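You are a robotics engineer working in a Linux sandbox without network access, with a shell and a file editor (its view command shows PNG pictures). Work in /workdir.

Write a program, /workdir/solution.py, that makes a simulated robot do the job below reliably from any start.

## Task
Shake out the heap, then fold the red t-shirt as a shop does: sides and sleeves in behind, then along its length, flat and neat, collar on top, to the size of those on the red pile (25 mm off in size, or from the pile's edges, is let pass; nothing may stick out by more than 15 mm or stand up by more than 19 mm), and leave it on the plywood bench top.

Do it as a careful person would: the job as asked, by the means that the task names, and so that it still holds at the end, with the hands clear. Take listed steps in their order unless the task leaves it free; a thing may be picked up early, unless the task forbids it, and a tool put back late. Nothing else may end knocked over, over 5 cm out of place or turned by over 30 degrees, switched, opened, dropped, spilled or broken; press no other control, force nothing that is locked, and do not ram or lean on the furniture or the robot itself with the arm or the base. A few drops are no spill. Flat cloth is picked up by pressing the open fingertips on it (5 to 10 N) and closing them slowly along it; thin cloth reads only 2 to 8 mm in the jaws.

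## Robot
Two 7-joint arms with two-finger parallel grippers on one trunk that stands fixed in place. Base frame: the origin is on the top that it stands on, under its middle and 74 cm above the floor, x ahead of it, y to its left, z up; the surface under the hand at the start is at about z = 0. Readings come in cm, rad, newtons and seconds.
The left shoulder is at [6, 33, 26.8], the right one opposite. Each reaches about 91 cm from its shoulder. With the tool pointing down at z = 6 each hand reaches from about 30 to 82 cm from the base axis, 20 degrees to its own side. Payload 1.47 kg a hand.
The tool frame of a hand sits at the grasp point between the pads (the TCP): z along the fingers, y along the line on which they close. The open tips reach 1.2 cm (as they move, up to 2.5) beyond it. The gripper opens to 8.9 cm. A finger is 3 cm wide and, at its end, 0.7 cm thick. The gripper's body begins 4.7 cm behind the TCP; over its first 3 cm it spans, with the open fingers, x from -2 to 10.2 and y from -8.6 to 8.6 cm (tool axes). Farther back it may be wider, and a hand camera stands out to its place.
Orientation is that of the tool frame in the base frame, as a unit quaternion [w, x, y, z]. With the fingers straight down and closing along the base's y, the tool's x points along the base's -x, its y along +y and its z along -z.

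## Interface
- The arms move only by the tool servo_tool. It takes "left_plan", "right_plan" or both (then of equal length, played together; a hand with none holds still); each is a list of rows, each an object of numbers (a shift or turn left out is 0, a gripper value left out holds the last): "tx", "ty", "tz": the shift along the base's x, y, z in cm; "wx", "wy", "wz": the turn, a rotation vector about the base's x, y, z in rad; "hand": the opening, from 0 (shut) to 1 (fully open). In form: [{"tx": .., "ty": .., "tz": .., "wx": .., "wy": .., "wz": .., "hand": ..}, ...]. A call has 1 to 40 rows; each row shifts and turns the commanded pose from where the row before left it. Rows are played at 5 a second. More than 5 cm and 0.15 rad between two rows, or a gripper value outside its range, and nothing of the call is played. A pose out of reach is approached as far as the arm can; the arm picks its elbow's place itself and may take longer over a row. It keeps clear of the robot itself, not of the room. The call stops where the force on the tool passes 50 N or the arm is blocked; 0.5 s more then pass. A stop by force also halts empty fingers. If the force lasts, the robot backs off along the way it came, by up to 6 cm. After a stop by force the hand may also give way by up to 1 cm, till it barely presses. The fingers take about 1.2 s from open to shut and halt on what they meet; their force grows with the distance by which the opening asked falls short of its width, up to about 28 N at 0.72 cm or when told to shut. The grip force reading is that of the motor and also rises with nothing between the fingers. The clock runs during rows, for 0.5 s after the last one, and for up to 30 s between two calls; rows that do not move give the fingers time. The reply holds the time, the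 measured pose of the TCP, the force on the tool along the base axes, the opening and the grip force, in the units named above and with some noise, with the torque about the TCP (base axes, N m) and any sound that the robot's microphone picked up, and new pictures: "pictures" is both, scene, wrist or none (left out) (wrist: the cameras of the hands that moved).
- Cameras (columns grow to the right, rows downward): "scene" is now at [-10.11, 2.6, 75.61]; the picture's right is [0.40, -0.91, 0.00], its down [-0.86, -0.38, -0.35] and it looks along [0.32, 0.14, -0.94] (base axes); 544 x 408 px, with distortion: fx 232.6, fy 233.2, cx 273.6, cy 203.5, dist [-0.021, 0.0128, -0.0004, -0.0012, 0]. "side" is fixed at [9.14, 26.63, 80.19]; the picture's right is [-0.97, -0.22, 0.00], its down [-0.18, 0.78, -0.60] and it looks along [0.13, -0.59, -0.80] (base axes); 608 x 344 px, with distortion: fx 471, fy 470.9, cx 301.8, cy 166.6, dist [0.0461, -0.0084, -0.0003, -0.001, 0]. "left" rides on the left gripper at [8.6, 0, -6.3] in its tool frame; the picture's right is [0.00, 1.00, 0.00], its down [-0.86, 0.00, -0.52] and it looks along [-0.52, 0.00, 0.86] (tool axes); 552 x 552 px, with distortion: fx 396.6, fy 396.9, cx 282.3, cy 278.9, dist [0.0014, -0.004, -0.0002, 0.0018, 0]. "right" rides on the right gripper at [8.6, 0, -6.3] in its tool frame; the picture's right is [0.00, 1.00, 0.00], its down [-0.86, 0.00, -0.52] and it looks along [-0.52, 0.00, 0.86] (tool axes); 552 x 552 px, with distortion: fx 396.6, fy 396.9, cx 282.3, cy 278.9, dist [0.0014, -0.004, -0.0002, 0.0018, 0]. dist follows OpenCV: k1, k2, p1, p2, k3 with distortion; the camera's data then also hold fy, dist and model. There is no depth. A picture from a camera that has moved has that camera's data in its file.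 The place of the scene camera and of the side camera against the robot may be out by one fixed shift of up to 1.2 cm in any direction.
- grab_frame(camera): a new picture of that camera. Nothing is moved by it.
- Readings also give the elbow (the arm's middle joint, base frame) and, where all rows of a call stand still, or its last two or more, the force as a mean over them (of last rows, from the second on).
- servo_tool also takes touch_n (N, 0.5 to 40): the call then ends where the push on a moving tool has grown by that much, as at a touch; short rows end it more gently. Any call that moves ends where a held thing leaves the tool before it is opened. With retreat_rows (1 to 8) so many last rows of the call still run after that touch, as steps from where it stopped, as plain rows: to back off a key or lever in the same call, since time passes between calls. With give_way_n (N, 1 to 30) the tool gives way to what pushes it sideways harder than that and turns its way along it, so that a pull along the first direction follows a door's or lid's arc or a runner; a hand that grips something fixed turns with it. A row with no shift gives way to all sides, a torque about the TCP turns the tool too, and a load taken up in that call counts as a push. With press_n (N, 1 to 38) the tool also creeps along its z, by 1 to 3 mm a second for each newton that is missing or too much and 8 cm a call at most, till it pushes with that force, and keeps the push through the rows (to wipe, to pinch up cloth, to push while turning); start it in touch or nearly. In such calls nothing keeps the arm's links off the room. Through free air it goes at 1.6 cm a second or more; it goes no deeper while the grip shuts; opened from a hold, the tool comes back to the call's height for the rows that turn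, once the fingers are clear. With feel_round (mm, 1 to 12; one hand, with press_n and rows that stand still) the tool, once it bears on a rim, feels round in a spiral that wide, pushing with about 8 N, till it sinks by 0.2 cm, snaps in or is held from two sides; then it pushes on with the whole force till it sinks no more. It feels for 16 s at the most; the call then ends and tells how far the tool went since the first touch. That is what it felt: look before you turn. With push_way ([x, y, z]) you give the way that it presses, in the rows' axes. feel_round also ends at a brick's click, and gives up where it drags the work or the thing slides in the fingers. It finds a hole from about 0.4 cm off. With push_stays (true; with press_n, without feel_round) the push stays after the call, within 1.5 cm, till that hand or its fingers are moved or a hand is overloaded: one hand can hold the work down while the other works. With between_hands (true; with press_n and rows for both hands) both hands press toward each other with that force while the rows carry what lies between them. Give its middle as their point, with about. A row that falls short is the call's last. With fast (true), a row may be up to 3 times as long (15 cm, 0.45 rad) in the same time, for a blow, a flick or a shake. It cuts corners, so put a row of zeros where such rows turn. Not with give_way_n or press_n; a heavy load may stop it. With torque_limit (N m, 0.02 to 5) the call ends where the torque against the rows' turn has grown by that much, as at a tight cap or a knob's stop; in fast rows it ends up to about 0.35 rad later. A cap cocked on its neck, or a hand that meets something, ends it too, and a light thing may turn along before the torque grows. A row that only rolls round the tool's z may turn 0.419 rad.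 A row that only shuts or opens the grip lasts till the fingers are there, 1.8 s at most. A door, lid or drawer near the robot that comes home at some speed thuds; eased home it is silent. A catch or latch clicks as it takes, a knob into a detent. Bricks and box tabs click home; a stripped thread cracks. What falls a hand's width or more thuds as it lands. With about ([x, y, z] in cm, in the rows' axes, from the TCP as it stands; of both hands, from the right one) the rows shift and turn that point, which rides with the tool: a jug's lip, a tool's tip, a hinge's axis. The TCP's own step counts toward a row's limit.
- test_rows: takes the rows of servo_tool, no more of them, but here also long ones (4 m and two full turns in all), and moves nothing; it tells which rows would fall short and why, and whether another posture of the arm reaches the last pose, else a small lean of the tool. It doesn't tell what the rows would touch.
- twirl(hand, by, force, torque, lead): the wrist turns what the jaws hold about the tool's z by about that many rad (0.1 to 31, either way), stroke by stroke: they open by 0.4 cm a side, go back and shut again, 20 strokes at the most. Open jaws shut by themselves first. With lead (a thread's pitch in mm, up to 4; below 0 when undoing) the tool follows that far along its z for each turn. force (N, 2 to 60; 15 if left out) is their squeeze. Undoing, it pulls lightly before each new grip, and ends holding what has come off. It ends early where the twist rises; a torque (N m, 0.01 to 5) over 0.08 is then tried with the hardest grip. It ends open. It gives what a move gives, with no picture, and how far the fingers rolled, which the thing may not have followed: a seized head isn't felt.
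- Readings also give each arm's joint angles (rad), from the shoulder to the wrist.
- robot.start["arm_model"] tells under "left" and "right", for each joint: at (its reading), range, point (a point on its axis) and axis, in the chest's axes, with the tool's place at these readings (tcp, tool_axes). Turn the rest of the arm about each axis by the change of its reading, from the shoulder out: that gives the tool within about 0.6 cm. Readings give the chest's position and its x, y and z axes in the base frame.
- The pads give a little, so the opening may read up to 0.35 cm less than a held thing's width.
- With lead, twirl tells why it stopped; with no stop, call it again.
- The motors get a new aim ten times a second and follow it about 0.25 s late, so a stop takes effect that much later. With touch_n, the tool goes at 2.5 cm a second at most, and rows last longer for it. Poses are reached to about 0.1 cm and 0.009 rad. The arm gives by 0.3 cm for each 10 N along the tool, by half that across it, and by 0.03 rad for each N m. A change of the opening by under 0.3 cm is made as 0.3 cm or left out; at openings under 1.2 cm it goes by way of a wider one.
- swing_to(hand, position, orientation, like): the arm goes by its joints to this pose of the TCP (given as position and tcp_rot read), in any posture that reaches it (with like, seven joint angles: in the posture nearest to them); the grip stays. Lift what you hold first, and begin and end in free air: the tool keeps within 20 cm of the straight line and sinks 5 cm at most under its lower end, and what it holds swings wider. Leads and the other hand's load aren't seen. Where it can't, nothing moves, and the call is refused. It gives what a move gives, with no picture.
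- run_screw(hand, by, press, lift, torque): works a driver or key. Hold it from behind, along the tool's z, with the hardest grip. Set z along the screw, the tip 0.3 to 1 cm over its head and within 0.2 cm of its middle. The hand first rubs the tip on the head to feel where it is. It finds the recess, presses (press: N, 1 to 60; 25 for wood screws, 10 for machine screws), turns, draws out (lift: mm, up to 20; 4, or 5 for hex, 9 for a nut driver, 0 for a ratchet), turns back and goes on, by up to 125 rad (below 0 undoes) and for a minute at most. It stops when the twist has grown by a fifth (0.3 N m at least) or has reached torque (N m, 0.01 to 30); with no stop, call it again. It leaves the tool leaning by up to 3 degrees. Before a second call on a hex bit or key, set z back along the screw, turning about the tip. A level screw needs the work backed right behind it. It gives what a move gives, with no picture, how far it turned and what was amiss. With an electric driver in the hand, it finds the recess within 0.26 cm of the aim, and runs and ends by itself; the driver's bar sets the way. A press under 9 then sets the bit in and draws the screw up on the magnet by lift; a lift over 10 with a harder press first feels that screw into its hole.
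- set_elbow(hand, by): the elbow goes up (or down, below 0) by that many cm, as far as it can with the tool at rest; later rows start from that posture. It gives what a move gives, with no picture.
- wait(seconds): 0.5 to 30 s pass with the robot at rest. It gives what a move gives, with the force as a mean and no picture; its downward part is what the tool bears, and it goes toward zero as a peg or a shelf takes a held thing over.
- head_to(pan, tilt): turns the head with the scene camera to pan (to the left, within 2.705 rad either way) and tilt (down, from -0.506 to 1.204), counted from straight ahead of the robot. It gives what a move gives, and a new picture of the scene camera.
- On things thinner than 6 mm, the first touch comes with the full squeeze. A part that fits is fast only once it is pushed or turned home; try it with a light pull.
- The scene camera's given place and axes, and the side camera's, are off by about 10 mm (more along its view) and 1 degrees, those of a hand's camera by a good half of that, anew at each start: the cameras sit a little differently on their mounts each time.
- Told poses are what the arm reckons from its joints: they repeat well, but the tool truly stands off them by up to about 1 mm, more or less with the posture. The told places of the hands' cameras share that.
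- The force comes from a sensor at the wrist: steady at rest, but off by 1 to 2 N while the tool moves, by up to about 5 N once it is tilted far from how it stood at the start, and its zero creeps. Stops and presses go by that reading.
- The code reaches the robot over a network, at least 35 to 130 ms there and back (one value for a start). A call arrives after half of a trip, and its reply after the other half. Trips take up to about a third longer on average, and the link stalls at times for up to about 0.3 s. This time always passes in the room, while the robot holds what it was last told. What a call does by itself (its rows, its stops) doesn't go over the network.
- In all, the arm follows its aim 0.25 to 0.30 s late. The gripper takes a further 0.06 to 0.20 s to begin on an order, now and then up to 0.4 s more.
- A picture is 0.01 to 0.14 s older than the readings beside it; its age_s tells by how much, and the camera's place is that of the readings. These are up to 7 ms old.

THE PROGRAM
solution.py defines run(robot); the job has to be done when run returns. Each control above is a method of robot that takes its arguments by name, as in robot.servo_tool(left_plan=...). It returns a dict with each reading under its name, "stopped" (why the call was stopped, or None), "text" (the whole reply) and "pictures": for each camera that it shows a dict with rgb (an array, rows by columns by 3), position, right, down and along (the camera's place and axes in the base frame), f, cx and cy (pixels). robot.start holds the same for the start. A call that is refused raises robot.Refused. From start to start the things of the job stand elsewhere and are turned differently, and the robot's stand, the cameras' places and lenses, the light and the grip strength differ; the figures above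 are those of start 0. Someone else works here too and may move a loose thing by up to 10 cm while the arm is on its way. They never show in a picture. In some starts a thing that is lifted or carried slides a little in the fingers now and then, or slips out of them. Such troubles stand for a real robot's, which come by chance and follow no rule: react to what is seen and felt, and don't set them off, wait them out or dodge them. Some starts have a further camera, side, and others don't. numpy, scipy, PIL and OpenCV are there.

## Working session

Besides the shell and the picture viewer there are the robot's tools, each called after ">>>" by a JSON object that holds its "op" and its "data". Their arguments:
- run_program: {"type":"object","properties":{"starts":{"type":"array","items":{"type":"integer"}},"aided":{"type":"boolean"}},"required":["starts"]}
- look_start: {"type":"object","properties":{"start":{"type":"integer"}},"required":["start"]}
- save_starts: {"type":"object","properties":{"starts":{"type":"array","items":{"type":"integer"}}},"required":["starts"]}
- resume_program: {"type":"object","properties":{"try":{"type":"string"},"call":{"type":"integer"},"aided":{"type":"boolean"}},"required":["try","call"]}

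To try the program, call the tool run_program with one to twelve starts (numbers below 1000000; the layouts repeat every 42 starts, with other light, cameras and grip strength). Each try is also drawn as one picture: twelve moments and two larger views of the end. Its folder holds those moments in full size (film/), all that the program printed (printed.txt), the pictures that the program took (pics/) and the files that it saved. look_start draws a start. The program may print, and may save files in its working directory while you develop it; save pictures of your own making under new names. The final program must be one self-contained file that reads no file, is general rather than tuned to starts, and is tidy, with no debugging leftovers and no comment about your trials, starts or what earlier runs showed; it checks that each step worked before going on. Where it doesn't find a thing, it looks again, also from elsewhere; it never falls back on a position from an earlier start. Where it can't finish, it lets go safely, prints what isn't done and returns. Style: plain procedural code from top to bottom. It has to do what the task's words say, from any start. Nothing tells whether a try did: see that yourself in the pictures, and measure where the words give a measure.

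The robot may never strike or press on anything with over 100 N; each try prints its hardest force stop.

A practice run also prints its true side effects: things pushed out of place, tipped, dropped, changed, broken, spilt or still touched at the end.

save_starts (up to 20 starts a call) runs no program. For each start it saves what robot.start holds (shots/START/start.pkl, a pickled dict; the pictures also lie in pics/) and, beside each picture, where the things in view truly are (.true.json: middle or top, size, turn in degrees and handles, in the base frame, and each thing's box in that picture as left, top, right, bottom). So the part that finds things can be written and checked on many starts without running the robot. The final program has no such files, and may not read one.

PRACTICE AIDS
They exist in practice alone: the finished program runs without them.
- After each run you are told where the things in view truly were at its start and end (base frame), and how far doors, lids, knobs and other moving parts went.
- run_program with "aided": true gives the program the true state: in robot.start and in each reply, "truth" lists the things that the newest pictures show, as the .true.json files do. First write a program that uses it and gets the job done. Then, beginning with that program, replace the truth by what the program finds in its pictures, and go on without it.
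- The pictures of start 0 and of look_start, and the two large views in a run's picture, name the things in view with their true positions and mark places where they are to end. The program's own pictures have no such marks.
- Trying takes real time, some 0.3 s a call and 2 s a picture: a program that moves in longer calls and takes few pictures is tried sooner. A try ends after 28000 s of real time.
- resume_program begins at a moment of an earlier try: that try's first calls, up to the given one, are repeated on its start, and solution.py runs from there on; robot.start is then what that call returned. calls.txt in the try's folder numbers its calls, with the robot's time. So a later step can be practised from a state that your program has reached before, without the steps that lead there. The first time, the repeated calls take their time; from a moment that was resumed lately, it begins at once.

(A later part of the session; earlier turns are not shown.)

```bash
cd /workdir; cat dev/p/4_shirt.py dev/x_full.py dev/patch_full.py
```

```text
# ---------------------------------------------------------------- reading the lying shirt
# Places on the bench are complex numbers here, x + iy; so are places on the shirt: up from the hem + i * across.

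CUT = np.array([0, 24.2j, 40 + 24.3j, 38.2 + 28.8j, 50 + 37j, 62 + 21.4j, 67.2 + 10j, 68.7 + 8.2j, 67.1 + 5.5j, 66.4])   # half the outline
FRONT_NECK = np.array([[58.7 - 1j, 58.9 + 2j, 60.25 + 4.7j, 63.2 + 7.6j], [60.9 - 1j, 61.1 + 1.7j, 62.1 + 3.8j, 64.2 + 5.7j]])
SLEEVE_SEAM = np.array([[60.5 + 21j, 56 + 20.5j, 50 + 20.8j, 44.5 + 22.3j]])


def flat(p):
    return np.asarray(p)[..., 0] + 1j * np.asarray(p)[..., 1]


def solid(z, height=0.0):
    return np.stack(np.broadcast_arrays(np.real(z), np.imag(z), height), -1).astype(float)


def traced(corners):
    """Points 1 cm apart round a clockwise outline, and the outward direction at each."""
    corners = np.r_[corners, corners[0]]
    along = np.r_[0, np.cumsum(abs(np.diff(corners)))]
    points = np.interp(np.arange(0.5, along[-1]), along, corners)
    ahead = np.roll(points, -1) - np.roll(points, 1)
    return points, 1j * ahead / (abs(ahead) + 1e-9)


OUTLINE, OUTWARD = traced(np.r_[CUT, CUT[-2:0:-1].conj()])
TELLING = np.where(OUTLINE.real > 60, 1.0, np.where(abs(OUTLINE.imag) > 24.2, 0.7, 0.4))   # how much a part tells of the shirt's place


def shirt_in(pictures):
    """The places on the bench that the shirt covers, and its rim as far as that is in view; None if it is not seen."""
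    points = grid(np.arange(5.0, ROOM["far"] + 8, 0.25), np.arange(*ROOM["ends"], 0.25), 0.4)
    low, high = ROOM["boxes"]["pile"]
    reds = np.where(((points > low - 1.0) & (points < high + 1.0)).all(-1), np.nan, merged(pictures, red, points))
    parts = blobs(cleaned(reds > 0.45, 3), 1000)
    if not parts:
        return None
    mask, places = parts[0].astype(np.uint8), flat(points)
    columns, rows = max(cv2.findContours(mask, cv2.RETR_EXTERNAL, cv2.CHAIN_APPROX_NONE)[0], key=len)[::-1, 0].T
    rim, outward = traced(cv2.blur(np.c_[places[rows, columns].real, places[rows, columns].imag], (1, 3)) @ [1, 1j])
    cells = (rim - places[0, 0]) / 0.25
    cells = np.round(cells.real).astype(int), np.round(cells.imag).astype(int)
    seen = cv2.dilate(np.isnan(reds).astype(np.uint8), np.ones((7, 7), np.uint8))[cells] == 0
    disc = cv2.getStructuringElement(cv2.MORPH_ELLIPSE, (41, 41)).astype(np.float32)
    fill = cv2.filter2D(mask.astype(np.float32), -1, disc / disc.sum(), borderType=cv2.BORDER_CONSTANT)[cells]
    if seen.sum() < 20:
        return None
    return {"places": places[parts[0]], "rim": rim[seen], "outward": outward[seen], "fill": fill[seen], "seen": seen.mean(), "pictures": pictures}


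def settle(shirt, weights, origin, turn):
    """Shift and turn the weighted parts of the outline onto the rim. Gives the new origin and turn, and how well each point fits."""
    points, outward = OUTLINE[weights > 0], OUTWARD[weights > 0]
    fits = np.zeros(len(OUTLINE))
    for reach in (3.0, 3.0, 2.0, 2.0, 1.5, 1.5):
        placed = origin + turn * points
        gaps = abs(placed[:, None] - shirt["rim"]) + 6 * over(abs(turn * outward[:, None] - shirt["outward"]) - 0.45)
        nearest = gaps.argmin(1)
        fits[weights > 0] = 1 / (1 + (gaps.min(1) / reach) ** 4)
        normal, pivot, trust = shirt["outward"][nearest].conj(), placed.mean(), (weights * fits)[weights > 0]
        effects = np.c_[normal.real, -normal.imag, (0.05j * (placed - pivot) * normal).real]
        step = np.linalg.solve(effects.T * trust @ effects + 0.3 * np.eye(3), effects.T * trust @ ((shirt["rim"][nearest] - placed) * normal).real)
        origin, turn = pivot + step[0] + 1j * step[1] + (origin - pivot) * np.exp(0.05j * step[2]), turn * np.exp(0.05j * step[2])
    return origin, turn, fits


def placings(shirt):
    """The likeliest ways in which the whole outline may lie along parts of the rim, as origin and turn."""
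    pivot = 50.0
    needed = shirt["outward"][:, None] / OUTWARD
    rim, point = np.indices(needed.shape).reshape(2, -1)
    steps = np.round(np.degrees(np.angle(needed.ravel())) / 4).astype(int)
    corner, votes = shirt["rim"].mean() - 60 - 60j, np.zeros(90 * 120 * 120)
    for slant in range(-4, 5):
        step = (steps + slant) % 90
        place = shirt["rim"][rim] - np.exp(1j * np.radians(4 * np.arange(90)))[step] * (OUTLINE[point] - pivot) - corner
        cell = (step * 120 + np.clip(place.real, 0, 119).astype(int)) * 120 + np.clip(place.imag, 0, 119).astype(int)
        votes += np.bincount(cell, TELLING[point], len(votes))
    votes = np.array([cv2.GaussianBlur(layer, (0, 0), 1.0)[3:-3, 3:-3] for layer in votes.reshape(90, 120, 120).astype(np.float32)])
    found = []
    for _ in range(6):
        step, row, column = np.unravel_index(votes.argmax(), votes.shape)
        turn = np.exp(1j * np.radians(4 * step))
        found.append((corner + row + 3.5 + 1j * (column + 3.5) - pivot * turn, turn))
        votes[np.arange(step - 4, step + 5) % 90, max(row - 9, 0):row + 10, max(column - 9, 0):column + 10] = 0
    return found


def seam_depth(pictures, origin, turn, side, seams):
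    """How much darker the cloth is along seams of one side than close beside them, in percent."""
    lines = np.array([np.interp(np.linspace(0, 3, 25), range(4), seam.real + 1j * side * seam.imag) for seam in seams])
    beside = 0.5j * np.exp(1j * np.angle(np.gradient(lines, axis=1))).ravel()
    shifts = flat(grid(np.arange(-0.9, 1.0, 0.15), np.arange(-0.9, 1.0, 0.15), 0)).reshape(-1, 1)
    depths = [0.0]
    for picture in pictures:
        left, on, right = (sample(picture, log_colours(picture)[..., 0], solid(origin + turn * (lines.ravel() + shifts + k * beside), 0.4)) for k in (-1, 0, 1))
        dips = np.nan_to_num(100 * (np.minimum(left, right) - on), nan=-1.0)
        depths.append(np.median(dips, axis=1).max())
    return max(depths)


def read_cut(shirt):
    """How the shirt lies, if its collar and a shoulder lie open: its origin, its turn, and how well each shoulder is seen."""
    finds = []
    for start in placings(shirt):
        origin, turn, whole = settle(shirt, TELLING, *start)
        origin, turn, fits = settle(shirt, 1.0 * (OUTLINE.real > 55), origin, turn)
        shoulders = {side: fits[(side * OUTLINE.imag > 0) & (OUTLINE.real > 61)].mean() for side in (1, -1)}
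        seam = max(seam_depth(shirt["pictures"], origin, turn, side, SLEEVE_SEAM) for side in (1, -1))
        if max(shoulders.values()) > 0.75:
            finds.append((whole @ TELLING + 3 * min(seam, 6.0), {"origin": origin, "turn": turn, "shoulders": shoulders}))
    log('  cuts', [(round(f[0]), np.round(list(f[1]['shoulders'].values()), 2).tolist()) for f in sorted(finds, key=lambda f: -f[0])[:4]])  # DEV
    score, cut = max(finds, key=lambda find: find[0], default=(0, None))
    return cut if score > 70 else None


def read_spread(shirt, collar):
    """How the shirt lies across the bench with its collar on the side of the hand collar, and where its near side is to fold.

    Gives its origin, its turn, the side that is near, and the places to pinch at the shoulder and at the hem.
    """
    side, line = SIDE[collar], ROOM["size"][1] / 2
    top = (OUTLINE.real > 62.5) & (side * OUTLINE.imag > -10)
    hem = (OUTLINE.real < 1) & (abs(OUTLINE.imag - 3 * side) < 11)
    flank = (OUTLINE.real < 62.5) & (side * OUTLINE.imag > 19)
    weights = top + 0.5 * hem + 0.2 * flank
    far_shoulder = ROOM["lay_end"] + 1j * side * np.percentile(side * shirt["places"].imag, 99.5)
    starts = [(far_shoulder + shift - turn * (67.5 - 1j * side * line), turn)
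              for turn in 1j * side * np.exp(1j * np.radians([-9, -3, 3, 9])) for shift in (-4.0, 0.0, 4.0)]
    origin, turn, fits = max((settle(shirt, weights, *start) for start in starts), key=lambda find: find[2] @ weights)
    rim = (shirt["rim"] - origin) / turn
    hem_rim = rim.real[(abs(side * rim.imag - line) < 3.0) & (rim.real < 7)]
    log('  spread', np.round(origin, 1), np.degrees(np.angle(turn)).round(1), 'fits', fits[top].mean().round(2), fits[hem].mean().round(2), fits[flank].mean().round(2), 'hem', hem_rim.round(1))  # DEV
    if fits[top].mean() < 0.7 or len(hem_rim) < 4:
        raise Mishap("the shirt does not lie spread out")
    shoulder, hem = (origin + turn * (up + 1j * side * (line - 0.3)) for up in (62.9, np.median(hem_rim) + 2.0))
    return {"origin": origin, "turn": turn, "side": side, "shoulder": shoulder, "hem": hem}


def corner_of(shirt, way):
    """The corner of the lying shirt that is farthest along way, the sharper the better, and the direction from it inward."""
    tip = shirt["rim"][((shirt["rim"] / way).real * abs(way) - 14 * shirt["fill"]).argmax()]
    return edge_at(shirt, tip)


def edge_at(shirt, place):
    """The point of the shirt's rim that is nearest to a place, and the direction from it inward."""
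    tip = shirt["rim"][abs(shirt["rim"] - place).argmin()]
    inward = shirt["places"][abs(shirt["places"] - tip) < 6.0].mean() - tip
    return tip, inward / abs(inward)


def measure(shirt, along):
    """The rectangle of the folded shirt, whose collar points about along: its middle, direction and size, and what sticks out."""
    for _ in range(2):
        rim, outward = shirt["rim"] / along, shirt["outward"] / along
        flanks = [rim[side * outward.imag > 0.9] for side in (1, -1)]
        if min(map(len, flanks)) < 15:
            raise Mishap("the shirt has no straight sides")
        along *= np.exp(1j * np.mean([np.polyfit(flank.real, flank.imag, 1)[0] for flank in flanks]))
    rim, outward = shirt["rim"] / along, shirt["outward"] / along
    reaches = [(rim / way).real[(outward / way).real > 0.7] for way in (1, -1, 1j, -1j)]
    if min(map(len, reaches)) < 10:
        raise Mishap("the shirt has no square ends")
    top, bottom, left, right = (np.percentile(reach, share) for reach, share in zip(reaches, (90, 50, 50, 50)))
    beyond = max((rim / way).real.max() - edge for way, edge in zip((1, -1, 1j, -1j), (top, bottom, left, right)))
    log('  measured', np.round([top + bottom, left + right, beyond], 1), 'turn', np.degrees(np.angle(along)).round(1), 'spreads', [np.round(np.percentile(r, [0, 10, 90, 100]) - np.median(r), 1).tolist() for r in reaches])  # DEV
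    return {"middle": along * (top - bottom + 1j * (left - right)) / 2, "along": along, "length": top + bottom, "width": left + right, "beyond": beyond}


def put_down(robot):
    """Bring down whatever hangs from the hands, so that it can be let go."""
    if any(holds(hand) and tips(hand)[2] > 25 for hand in HANDS):
        keys = [{hand: solid(40.0 + 1j * (ROOM["middle"] + 20.0 * SIDE[hand]), 14.0 if holds(hand) else 40.0) for hand in HANDS}]
        move(robot, *lead(keys, 8.0))


def fold_shirt(robot):
    near, shaken = ROOM["heap"], False
    for _ in range(8):
        try:
            if _time.time() - DEV['r0'] > 3300: break  # DEV
            put_down(robot)
            shirt, hold = find_shirt(robot, near), None
            near = 42.0 + 1j * ROOM["middle"]
            for _ in range(4):
                cut = read_cut(shirt) if shaken else None
                hold = cut and shoulder_grips(shirt, cut)
                if hold:
                    break
                if _time.time() - DEV['r0'] > 2900: return None  # DEV
                shirt, shaken = shake_out(robot, shirt, cut), True
            else:
                raise Mishap("the shoulders were not found")
            collar = hold[0]
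            cut = spread(robot, *hold)
            if neck_seam(robot, cut, collar) < 2.0:
                cut = turn_over(robot, cut, collar)
                neck_seam(robot, cut, collar)
            return fold_length(robot, fold_sides(robot, cut, collar))
        except Mishap as mishap:
            log('MISHAP', mishap)  # DEV
            print("Starting again:", mishap)


def run(robot):
    robot = Logged(robot)
    NOW.update(robot.start)
    rng = np.random.default_rng(int(robot.start['pictures']['scene']['rgb'].sum()))
    paths = dict(chord=((0.5, 0.5), (0.93, 0.09), (1.0, 0.0)), arc=((0.35, 0.75), (0.65, 0.47), (0.93, 0.12), (1.0, 0.0)))
    DEV['var'] = dict(stretch=1.0, more=float(rng.choice([1.0, 2.5])), pull=float(rng.choice([0.0, 2.0])), shape=str(rng.choice(['chord', 'chord', 'arc'])),
                      inset=float(rng.choice([1.9, 3.2])), opening=float(rng.choice([3.6, 5.0])), stretch2=float(rng.choice([0.3, 1.0])), pull2=float(rng.choice([2.0, 4.0])))
    log(DEV['var'])
    DEV['var']['path'] = paths[DEV['var']['shape']]
    ROOM.update(arms=robot.start["arm_model"], rounds=0, missed=[], low=np.array([-20., -60, -0.5]), high=np.array([66., 51, 200]), boxes={'pole': (np.array([-12., -4, 0]), np.array([6., 4, 80]))})
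    for hand in sorted(HANDS, key=lambda hand: SIDE[hand] * pose(hand)[0][1]):
        swing(robot, hand, *rest_pose(hand))
    survey(robot)
    plan_work()
    basket, pile = ROOM['basket'], ROOM['pile']
    home, parked = move_basket(robot, basket['middle'], at_height(pile['middle'], pile['top'] + 1.0))
    set_box('basket', basket['corners'] + (parked - basket['middle'])[:2], parked[2] + basket['top'])
    NOW.update(robot.head_to(pan=np.radians(0.4 * ROOM['middle']), tilt=0.8))
    del ROOM['boxes']['shirt']
    DEV['pics'] = 'both'
    DEV['r0'] = _time.time()
    package = fold_shirt(robot)
    if package:
        look_closely(robot, solid(package['middle']), height=40.0)
        hand = HANDS[int(package['middle'].imag < 0)]
        look_at(robot, hand, solid(package['middle'] + 38j * SIDE[hand], 17.0), package['middle'])
        move(robot, {hand: rest_pose(hand) for hand in HANDS})
        del ROOM['boxes']['basket']
        set_box('shirt', solid(package['middle'] + np.array([-19 - 15j, 19 + 15j])), 8.0, 1.0)
        move_basket(robot, parked, home)
        move(robot, {hand: rest_pose(hand) for hand in HANDS})
exec(open('/workdir/dev/patch_survey.py').read())
_S={'last':'heap','n':0,'w':int(os.environ.get('W',1)),'looks':0}
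def find_basket(robot,near):
    look_closely(robot,near,near[2]); return near,_b['axis']
_full=np.r_[CUT, CUT[-2:0:-1].conj()]
def _frames():
    f=sys._getframe(1); d={}
    while f: d.setdefault(f.f_code.co_name,f.f_locals); f=f.f_back
    return d
def _shape():
    F=_frames(); m,f=ROOM['middle'],ROOM['lay_end']
    if 'take_lowest' in F:
        c=F['take_lowest']; t=c['travel']; d=t/abs(t); n=c['start']+4*d
        return [n,n+25*d+12j*d,n+25*d-12j*d]
    if 'take_trailing' in F:
        c=F['spread']; s,y=c['side'],c['y']
        return [27+1j*(y+9*s),27+1j*(y-37*s),55+1j*(y-20*s),55+1j*(y+9*s)]
    if 'shake_out' in F:
        w=_S['w']; _S['w']=-w if F['shake_out']['cut'] is None else w
        if F['shake_out']['cut'] is not None: w=-np.sign(F['shake_out']['cut']['turn'].imag)
        t=np.exp(1j*w*np.radians(139)); y=F['shake_out']['y']
        P=(_full-(25-6.4j*w))*t+f+1j*y
        return np.clip(P.real,22,f)+1j*P.imag
    for k in('spread','turn_over'):
        if k in F:
            w=SIDE[F[k].get('holder') or F[k]['collar']]
            P=f-14.2+1j*m+(_full-34.3)*1j*w
            return np.clip(P.real,22.5,f)+1j*P.imag
    if 'fold_sides' in F:
        w=SIDE[F['fold_sides']['collar']]; f=F['fold_sides']['far']
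        P=f-14.2+1j*m+(_full-34.3)*1j*w
        return np.clip(P.real,f-28.5,f)+1j*P.imag
    if 'fold_length' in F:
        return F['fold_length']['home']+np.array([-18-14j,-18+14j,18+14j,18-14j])
    h=flat(np.array(ROBOT.th['red t-shirt']['centre'])); return h+12*np.exp(1j*np.arange(0,6.2,.7))
def merged(pictures,quality,points):
    P=(np.array(_shape())-flat(points[0,0]))*4
    m=np.zeros(points.shape[:2],np.uint8); cv2.fillPoly(m,[np.round(np.c_[P.imag,P.real]).astype(np.int32)],1)
    return m.astype(float)
def seam_depth(pictures,origin,turn,side,seams):
    if seams is SLEEVE_SEAM: return 8.0
    _S['looks']+=1
    return 4.0*(_S['looks']>1)
def true_front_up(): return None
def log_grip(h): pass
_st=M.servo_tool
def _servo(s,**k):
    if k.get('touch_n')==3.0:
        F=_frames(); L=75 if 'shake_out' in F else 35.6 if F['draw_taut']['height']>70 else 62
        n=max(1,int(L-np.linalg.norm(tips('left')-tips('right'))))
        for h in HANDS: k[h+'_plan']=k[h+'_plan'][:n]
    if k.get('touch_n')==7.0:
        for h in HANDS:
            if h+'_plan' in k: k[h+'_plan']=k[h+'_plan'][:5]
    r=_st(s,**k)
    r['pictures']={h:{'rgb':None,'position':tips(h)} for h in HANDS if h+'_plan' in k} if k.get('pictures') in('wrist','both') else {}
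    r.pop('truth',None)
    return r
M.servo_tool=_servo
for h in HANDS: ROBOT.r[h+'_grasp_force']=0
_lc=look_closely
def look_closely(*a,**k):
    r=_lc(*a,**k)
    for h in HANDS: ROBOT.r[h+'_grasp_force']=NOW[h+'_grasp_force']=0
    return r
_lr=look_round
def look_round(*a):
    r=_lr(*a)
    for h in HANDS: ROBOT.r[h+'_grasp_force']=NOW[h+'_grasp_force']=0
    return r
```

```bash
cd /workdir; cat dev/p/5_cloth.py
```

```text
# ---------------------------------------------------------------- handling cloth

TIPS = np.array([0.0, 0.0, 2.4])   # where the fingers end, in the tool frame
AHEAD, LEFT = np.eye(3)[:2]
ALONG, SQUARE = 1.0, 1j            # how the jaws close, against the line between the hands


def tips(hand):
    p, R = pose(hand)
    return p + R @ TIPS


def lead(keys, step):
    """Legs of one row each that lead the fingertips of both hands through keys, step apart at the most.

    A key holds a point by hand. It may hold "jaws" (ALONG or SQUARE), "lean" (of the fingers), "step" and "pause".
    """
    ways, dislikes, pauses = {hand: [tips(hand)] for hand in HANDS}, [], []
    for key in keys:
        count = int(max(np.linalg.norm(key[hand] - ways[hand][-1]) for hand in HANDS) / key.get("step", step)) + 1
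        for hand in HANDS:
            ways[hand] += list(np.linspace(ways[hand][-1], key[hand], count + 1)[1:])
        rating = (0.6 if "lean" in key else 0.3) * angle(FINGERS, solid(key.get("lean", 0j), -1.0)) + 40 * over(-CAMERA_SIDE[:, 2])
        for line in flat(np.subtract(ways["left"], ways["right"]))[-count:]:
            dislikes.append(rating + (0.8 * off_line(JAW_LINE, solid(key["jaws"] * line)) if key.get("jaws") else 0))
        pauses += [False] * (count - 1) + [key.get("pause", False)]
    legs = choose_poses({hand: ways[hand][1:] for hand in HANDS}, dict.fromkeys(HANDS, dislikes), TIPS, 120.0)
    return [dict(leg, step=14.0, pause=pause) for leg, pause in zip(legs, pauses)]


def level(span, place, height, line=1j, **more):
    """A key with both hands level, span apart; line is the direction from the right hand to the left."""
    return dict({hand: solid(place + 0.5 * SIDE[hand] * span * line, height) for hand in HANDS}, **more)


def release(away=0j):
    """Legs that open both hands and draw them off the cloth, first in the direction away."""
    low = [hand for hand in HANDS if tips(hand)[2] < 15]
    crossed = {hand: easy_pose(hand, (tips(hand)[0] - 2.0, 5.0 * SIDE[hand], 22.0)) for hand in low if SIDE[hand] * tips(hand)[1] < -12}
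    return [dict({hand: shifted(hand, solid(1.7 * away)) for hand in low}, open=dict.fromkeys(HANDS, 3.5), rows=3, step=4.0),
            dict({hand: shifted(hand, solid(3.0 * away, 6.0) - 2 * pose(hand)[1][:, 2]) for hand in low}, step=4.0)] + [crossed] * bool(crossed)


def look_down(robot, near, first=()):
    """Two pictures from above of the bench round near. The legs first are played beforehand."""
    eyes, dislikes = {}, {}
    for hand in HANDS:
        y = SIDE[hand] * np.clip(SIDE[hand] * near.imag + 16.0, 5.0, 52.0)
        eyes[hand] = [np.array([np.clip(near.real - 3.5, 34.0, 42.0), y, 67.0])]
        gaze = np.array([near.real - 2.0, 0.8 * y + 0.2 * near.imag, 0.0]) - eyes[hand][0]
        dislikes[hand] = [6 * angle(GAZE, gaze) + 1.2 * angle(CAMERA_SIDE * [1, 1, 0], AHEAD)]
    return list(move(robot, *first, *choose_poses(eyes, dislikes, LENS), pictures="wrist").values())


def look_at(robot, hand, eye, target, first=()):
    """One hand's picture from eye of the bench round target. The legs first are played beforehand."""
    other = next((leg[OTHER[hand]] for leg in first[::-1] if OTHER[hand] in leg), pose(OTHER[hand]))
    station = options_at(hand, eye, 2 * angle(GAZE, solid(target) - eye) + 0.3 * off_line(JAW_LINE, LEFT), LENS, 300)
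    pick = easiest_way(hand, [station], [posture(OTHER[hand], *other)[0]], 3.0)[0]
    return [move(robot, *first, {hand: (station["p"][pick], station["R"][pick])}, pictures="wrist")[hand]]


def find_shirt(robot, near, away=0j):
    """Let go of the shirt and look at it, round near at first and then from elsewhere, until most of its rim is seen."""
    pictures, shirt = look_down(robot, near, release(away)), None
    for place in (28 + 1j * ROOM["middle"], 45 + 1j * (ROOM["middle"] + 30), 45 + 1j * (ROOM["middle"] - 30), None):
        shirt = shirt_in(pictures)
        if place is None or shirt and shirt["seen"] > 0.8:
            break
        pictures += look_down(robot, shirt["places"].mean() if shirt and len(pictures) == 2 else place)
    if not shirt:
        raise Mishap("the shirt was not seen")
    return shirt


def pinch_poses(grips, cameras=0j):
    """Poses for grips, and how awkward they are. grips gives, by hand, a place and the direction in which the jaws close.

    cameras is the side on which the hands' cameras should be, if that matters.
    """
    upright = 0.6 * angle(FINGERS, -UP) + 2000 * abs(JAW_LINE[:, 2]) + 200 * over(-0.3 - CAMERA_SIDE[:, 2]) + 150 * over(-CAMERA_SIDE @ solid(cameras))
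    ways = {hand: [solid(place, 0.7)] for hand, (place, _) in grips.items()}
    dislikes = {hand: [upright + 1.5 * off_line(JAW_LINE, solid(jaws))] for hand, (_, jaws) in grips.items()}
    poses = {hand: (p + 1.5 * np.clip(4 * R[2, 0], -1, 1) * R[:, 0], R) for hand, (p, R) in choose_poses(ways, dislikes, TIPS)[0].items()}
    costs, balls, _ = zip(*[strain(hand, *poses[hand]) for hand in grips])
    skew = sum(off_line(poses[hand][1][:, 1], solid(jaws)) + 0.3 * angle(poses[hand][1][:, 2], -UP) for hand, (_, jaws) in grips.items())
    return poses, sum(costs) + 0.03 * skew + (into_each_other(*balls) if len(grips) == 2 else 0)


def pinch(robot, grips, opening=4.5, cameras=0j):
    """Pick up cloth from the bench."""
    poses = pinch_poses(grips, cameras)[0]
    move(robot, dict({hand: (p + 9 * UP, R) for hand, (p, R) in poses.items()}, open=dict.fromkeys(grips, opening)),
         dict({hand: (p + 2.5 * UP, R) for hand, (p, R) in poses.items()}, step=4.0), dict(poses, step=2.0))
    if any(np.linalg.norm(pose(hand)[0] - p) > 1.5 for hand, (p, _) in poses.items()):
        raise Mishap("a hand did not get down to the shirt")
    move(robot, {"rows": 2}, {"open": dict.fromkeys(grips, 0.0)}, {}, press_n=7.0, push_way=[0, 0, -1])
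    loose = [hand for hand in grips if holds(hand) and NOW[hand + "_grasp_force"] < 4.5]
    if loose:
        move(robot, {"open": dict.fromkeys(loose, 1.3)}, {"open": dict.fromkeys(loose, 0.0)})
    if not all(map(holds, grips)):
        raise Mishap("the fingers did not catch the shirt")


def across_corner(tip, inward):
    return tip + 2.8 * inward, 1j * inward


def take_trailing(robot, hand, eye, target, first, grip_on):
    """Play the legs first, look from eye at the part of the shirt that trails on the bench, and pinch it where grip_on says."""
    for tries_left in (2, 1, 0):
        shirt = shirt_in(look_at(robot, hand, eye, target, first))
        if not shirt:
            raise Mishap("the shirt's end was not seen")
        try:
            pinch(robot, {hand: grip_on(shirt)})
            log_grip(hand)  # DEV
            return
        except Mishap:
            if not tries_left:
                raise
            first = [{"open": {hand: 3.5}, "rows": 3}, {hand: shifted(hand, 9 * UP), "step": 4.5}]


def jerks(span, place, height, jaws=None):
    """Keys that shake the hanging shirt."""
    return [level(span - by, place, height - dz, jaws=jaws, step=14.0, pause=pause) for by, dz, pause in ((7, 10, False), (2, 0, False), (7, 10, False), (2, 0, True))]


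def draw_taut(robot, span, place, height, jaws=None):
    """Raise the shirt in both hands, span apart at first, and draw it taut. Gives the length of the held edge."""
    move(robot, *lead([level(span, place, height, jaws=jaws), level(span + 16, place, height, jaws=jaws, step=99.0)], 8.0)[:-1])
    apart = {hand: shifted(hand, min(14.0, 41.0 - span / 2) * SIDE[hand] * LEFT) for hand in HANDS}
    move(robot, dict(apart, step=0.5), touch_n=3.0)
    log('  length', round(np.linalg.norm(tips("left") - tips("right")), 1))  # DEV
    return np.linalg.norm(tips("left") - tips("right"))


def carry(robot, keys, step):
    """Lead the shirt through keys; at each pause and at the end, check that both hands still hold it."""
    legs = lead(keys, step)
    ends = [k + 1 for k, leg in enumerate(legs) if leg["pause"] or leg is legs[-1]]
    for first, end in zip([0] + ends, ends):
        move(robot, *legs[first:end], pictures=DEV.get('pics', 'none'))
        if not all(map(holds, HANDS)):
            raise Mishap("the shirt slipped out of a hand")


def laying(span, y, depth, jaws=None):
    """Keys that lay the shirt, which hangs by depth from both hands, away from the robot. What finds no room goes beneath."""
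    end = ROOM["lay_end"]
    near = max(NEAREST, end - depth)
    keys = [level(span, x + 1j * y, z, jaws=jaws) for x, z in ((near + 8, depth + 6), (near + 4, depth + 2), (near, end - near))]
    for t, h in ((0.33, 0.755), (0.6, 0.53), (0.845, 0.27), (0.96, 0.08), (1.0, 0.0)):
        keys.append(level(span, near + t * (end - near) + 1j * y, 1.7 + h * (end - near - 1.7), jaws=jaws))
    return keys


# ---------------------------------------------------------------- shaking out

def pick_up(robot, shirt):
    """Take a part of the heap that sticks out far and that a hand gets at easily. Gives that hand."""
    choices = []
    for turn in np.radians(np.arange(0, 360, 20)):
        tip, inward = corner_of(shirt, np.exp(1j * turn))
        bulk = (abs(shirt["places"] - tip) < 7.0).sum() / 16 + sum(over(40 - 6 * abs(tip - missed)) for missed in ROOM["missed"])
        for hand in HANDS:
            point = solid(tip + 3.0 * inward, 3.0)
            cost = strain(hand, *easy_pose(hand, point))[0] + 0.2 * over(25 - point[0])
            choices.append((bulk + 10 * cost + 0.2 * np.linalg.norm(point - shoulder_of(hand)), hand, tip, inward))
    _, hand, tip, inward = min(choices, key=lambda choice: choice[0])
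    ROOM["missed"].append(tip)
    pinch(robot, {hand: across_corner(tip, inward)}, 6.0)
    ROOM["missed"].clear()
    return hand


def take_lowest(robot, holder):
    """Let the shirt hang from one hand, trail its lowest end onto the bench and take that with the other hand."""
    hand, side = OTHER[holder], SIDE[holder]
    start = 27.0 + 1j * between(-17.0 * side, ROOM["free"], 16.0)
    end = ROOM["far"] + 2.0 if ROOM["open_ahead"] else min(56.0, ROOM["far"] - 9.0)
    end += 1j * between(start.imag + 42.0 * side, ROOM["free"], 6.0)
    travel = end - start
    way = [solid(0.5 * (flat(tips(holder)) + start), max(45.0, tips(holder)[2])), solid(start, 84.0), solid(start, 82.0),
           solid(start + 0.7 * travel, 82.0 - 0.62 * abs(travel)), solid(end, 81.0 - abs(travel))]
    aside = solid(45.0 + 1j * (start.imag - 34.0 * side), 40.0)
    first = [{"open": {hand: 3.5}, "rows": 3 if holds(hand) else 1}] + lead([{holder: point, hand: aside} for point in way], 8.0)
    near = start + 10 * travel / abs(travel)
    take_trailing(robot, hand, solid(near + 8.0 - 9j * side, 54.0), near + 4.0, first, lambda shirt: across_corner(*corner_of(shirt, -travel)))


def shake_out(robot, shirt, cut):
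    """Get the shirt into the hands by its two farthest ends, shake it and lay it down. Gives how it lies then.

    A shirt whose cut is seen is out of reach; it is taken by its hem's corner with the hand from the other side.
    """
    if cut:
        holder = HANDS[int(cut["turn"].imag < 0)]
        pinch(robot, {holder: across_corner(*corner_of(shirt, 1.0 - 2j * SIDE[holder]))})
    else:
        holder = OTHER[pick_up(robot, shirt)]
        take_lowest(robot, OTHER[holder])
    take_lowest(robot, holder)
    y = between(0.0, ROOM["free"], 38.0)
    span = np.clip(np.linalg.norm(tips("left") - tips("right")) - 2.0, 40.0, 60.0)
    span = draw_taut(robot, span, 40.0 + 1j * y, 58.0)
    carry(robot, jerks(span, 40.0 + 1j * y, 58.0) + laying(span - 1.5, y, 38.0), 7.0)
    return find_shirt(robot, 42.0 + 1j * y)


# ---------------------------------------------------------------- spreading

def holding_line(holder):
    """Where across the bench a hand holds its shoulder while the hem is laid down for the other hand."""
    return between(-12.0 * SIDE[holder], ROOM["free"], 27.0) + 12.0 * SIDE[holder]


def shoulder_grips(shirt, cut):
    """The hand that is to keep its shoulder, and grips on both shoulders; None if the hands cannot get at them."""
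    choices = []
    for holder, side in product(HANDS, (1, -1)):
        marks = {holder: 65.4 + 14.2j * side, OTHER[holder]: 62.3 - 20.5j * side if cut["shoulders"][-side] > 0.85 else 65.4 - 14.2j * side}
        grips = {}
        for hand, mark in marks.items():
            tip, inward = edge_at(shirt, cut["origin"] + cut["turn"] * mark)
            grips[hand] = tip + 2.2 * inward, 1j * inward
        cost = pinch_poses(grips)[1] + 0.2 * over(2.0 - (grips["left"][0] - grips["right"][0]).imag)
        cost += 0.05 * (grips[holder][0].real - 25.0)
        choices.append((cost + 6 * (1 - cut["shoulders"][side]) + 0.4 * over(SIDE[holder] * holding_line(holder) - 20.0), holder, grips))
    log('  shoulders', [(round(float(c[0]), 1), c[1]) for c in choices])  # DEV
    cost, holder, grips = min(choices, key=lambda choice: choice[0])
    return (holder, grips) if cost < 9.0 else None


def hem_grip(shirt, side):
    """A grip on the trailing hem, a little way in from its corner on one side."""
    corner = corner_of(shirt, -1.0 + 0.8j * side)[0]
    ring = shirt["rim"][abs(abs(shirt["rim"] - corner) - 7.5) < 1.0]
    tip, inward = edge_at(shirt, min(ring, key=lambda place: side * place.imag, default=corner))
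    log('  hem', np.round([corner, tip, inward], 1))  # DEV
    return tip + 2.1 * inward, 1j * inward


def spread(robot, holder, grips):
    """Shake the shirt by its shoulders, change one hand to the hem, and lay the shirt across the bench."""
    hand, side, y = OTHER[holder], SIDE[holder], holding_line(holder)
    pinch(robot, grips)
    span = max(np.linalg.norm(tips("left") - tips("right")) - 3.0, 24.0)
    place = 36.0 + 1j * (y - 17.0 * side)
    span = draw_taut(robot, span, place, 76.0, ALONG)
    middle = 1j * (y - 0.5 * side * span)
    carry(robot, jerks(span, place, 76.0, ALONG) + [level(span - 1.0, x + middle, z, jaws=ALONG) for x, z in ((24.0, 67.0), (55.0, 37.0))], 7.0)
    first = [{"open": {hand: 3.5}, "rows": 3}]
    take_trailing(robot, hand, solid(27.0 + 1j * (y - 12.0 * side), 42.0), 28.0 + 1j * (y + 3.0 * side), first, lambda shirt: hem_grip(shirt, side))
    place = 36.0 + 1j * ROOM["middle"]
    span = draw_taut(robot, 52.0, place, 62.0, SQUARE)
    carry(robot, jerks(span, place, 62.0, SQUARE) + laying(span - 1.0, ROOM["middle"] - 1.5 * side, 51.0, SQUARE), 7.0)
    return read_spread(find_shirt(robot, ROOM["lay_end"] - 20.0 + 1j * ROOM["middle"], 1.0), holder)


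def neck_seam(robot, cut, collar):
    """How clearly the front's neckline is seen on the lying shirt."""
    neck = cut["origin"] + cut["turn"] * (61.0 + 3j * cut["side"])
    pictures = look_at(robot, collar, solid(neck, 30.0), neck)
    depth = seam_depth(pictures, cut["origin"], cut["turn"], cut["side"], FRONT_NECK)
    log('  neck', round(float(depth), 1), 'true front', true_front_up())  # DEV
    DEV['cut'] = cut; ROOM['cut'] = cut  # DEV
    if true_front_up() is not None: return 9.0 if true_front_up() else 0.0  # DEV
    return depth


def lift_by_fold(robot, cut, collar):
    """Pinch the line of the near side's fold. Gives the span to keep, and keys that lift the shirt and shake it."""
    inward = -1j * cut["side"] * cut["turn"]
    pinch(robot, {collar: (cut["shoulder"], inward), OTHER[collar]: (cut["hem"], inward)})
    span, place = abs(flat(tips("left") - tips("right"))) + DEV['var']['stretch'], 32.0 + 1j * (ROOM["middle"] - 1.5 * SIDE[collar])
    return span, [level(span, place, height, jaws=SQUARE) for height in (25.0, 63.0)] + jerks(span + 1.5, place, 63.0, SQUARE)


def turn_over(robot, cut, collar):
    """Lay the spread shirt on its other face."""
    span, keys = lift_by_fold(robot, cut, collar)
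    carry(robot, keys + laying(span, ROOM["middle"] - 1.5 * SIDE[collar], 51.0, SQUARE), 7.0)
    return read_spread(find_shirt(robot, ROOM["lay_end"] - 20.0 + 1j * ROOM["middle"], 1.0), collar)


# ---------------------------------------------------------------- folding

def fold_sides(robot, cut, collar):
    """Lift the shirt, front up, by its near fold, and lay it forth and back, so that both sides and sleeves go beneath."""
    span, keys = lift_by_fold(robot, cut, collar)
    y, width, far = 1j * (ROOM["middle"] - 1.5 * SIDE[collar]), ROOM["size"][1], min(ROOM["lay_end"] - 1.0, 57.0)
    height = width + DEV['var']['more']
    travel = height - 1.7 + DEV['var']['pull']
    keys += [level(span, far - 24.0 + y, 54.0, jaws=SQUARE), level(span, far + y, height, jaws=SQUARE, step=5.0, pause=True)]
    for t, h in DEV['var']['path']:
        keys.append(level(span, far - t * travel + y, 1.7 + h * (height - 1.7), jaws=SQUARE, lean=0.6 * t, step=4.0))
    carry(robot, keys, 7.0)
    strip = measure(find_shirt(robot, far - 12.0 + y, -1.0), 1j * SIDE[collar])
    if abs(strip["width"] - width) > 5.0 or abs(strip["length"] - LENGTH) > 6.0:
        raise Mishap("the sides did not fold in neatly")
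    return strip


def fold_length(robot, strip):
    """Lift the strip where it is to fold, turn it, and lay it down with the collar's half on top."""
    length, along = ROOM["size"][0], strip["along"]
    fold = strip["middle"] + along * (strip["length"] / 2 - length - 0.5)
    inward = 1j * along * np.sign((1j * along).real) * (strip["width"] / 2 - DEV['var']['inset'])
    choices = [({near: (fold - inward, along), OTHER[near]: (fold + inward, along)}, near) for near in HANDS]
    log('  length fold', [round(float(pinch_poses(grips, 1j * SIDE[near])[1]), 1) for grips, near in choices], 'along', np.round(along, 2))  # DEV
    grips, near = min(choices, key=lambda choice: pinch_poses(choice[0], 1j * SIDE[choice[1]])[1] - SIDE[choice[1]] * along.imag)
    pinch(robot, grips, DEV['var']['opening'], cameras=1j * SIDE[near])
    line = flat(tips("left") - tips("right"))
    span, line, way = abs(line) + DEV['var']['stretch2'], line / abs(line), -np.sign(SIDE[near] * along.imag)
    home = min(ROOM["lay_end"] - length / 2 + 1.0, 43.0) + 1j * ROOM["last"]
    start, end = home - way * (length / 2 + DEV['var']['pull2']), home + way * length / 2
    keys = [level(span, fold, height, line, jaws=SQUARE) for height in (15.0, length + 6.0)]
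    for t in np.linspace(0, 1, 7)[1:]:
        keys.append(level(span, fold + t * (start - fold), length + 6.0 - 2.0 * t, line * (1j / line) ** t, jaws=SQUARE, pause=t == 1))
    for t, height in ((0.06, length + 0.5), (0.5, 0.53 * length), (0.94, 4.0), (1.0, 2.2)):
        keys.append(level(span, start + t * (end - start), height, jaws=SQUARE, lean=-0.7 * t * way, step=4.0))
    carry(robot, keys, 7.0)
    return measure(find_shirt(robot, home, way), -way + 0j)
```

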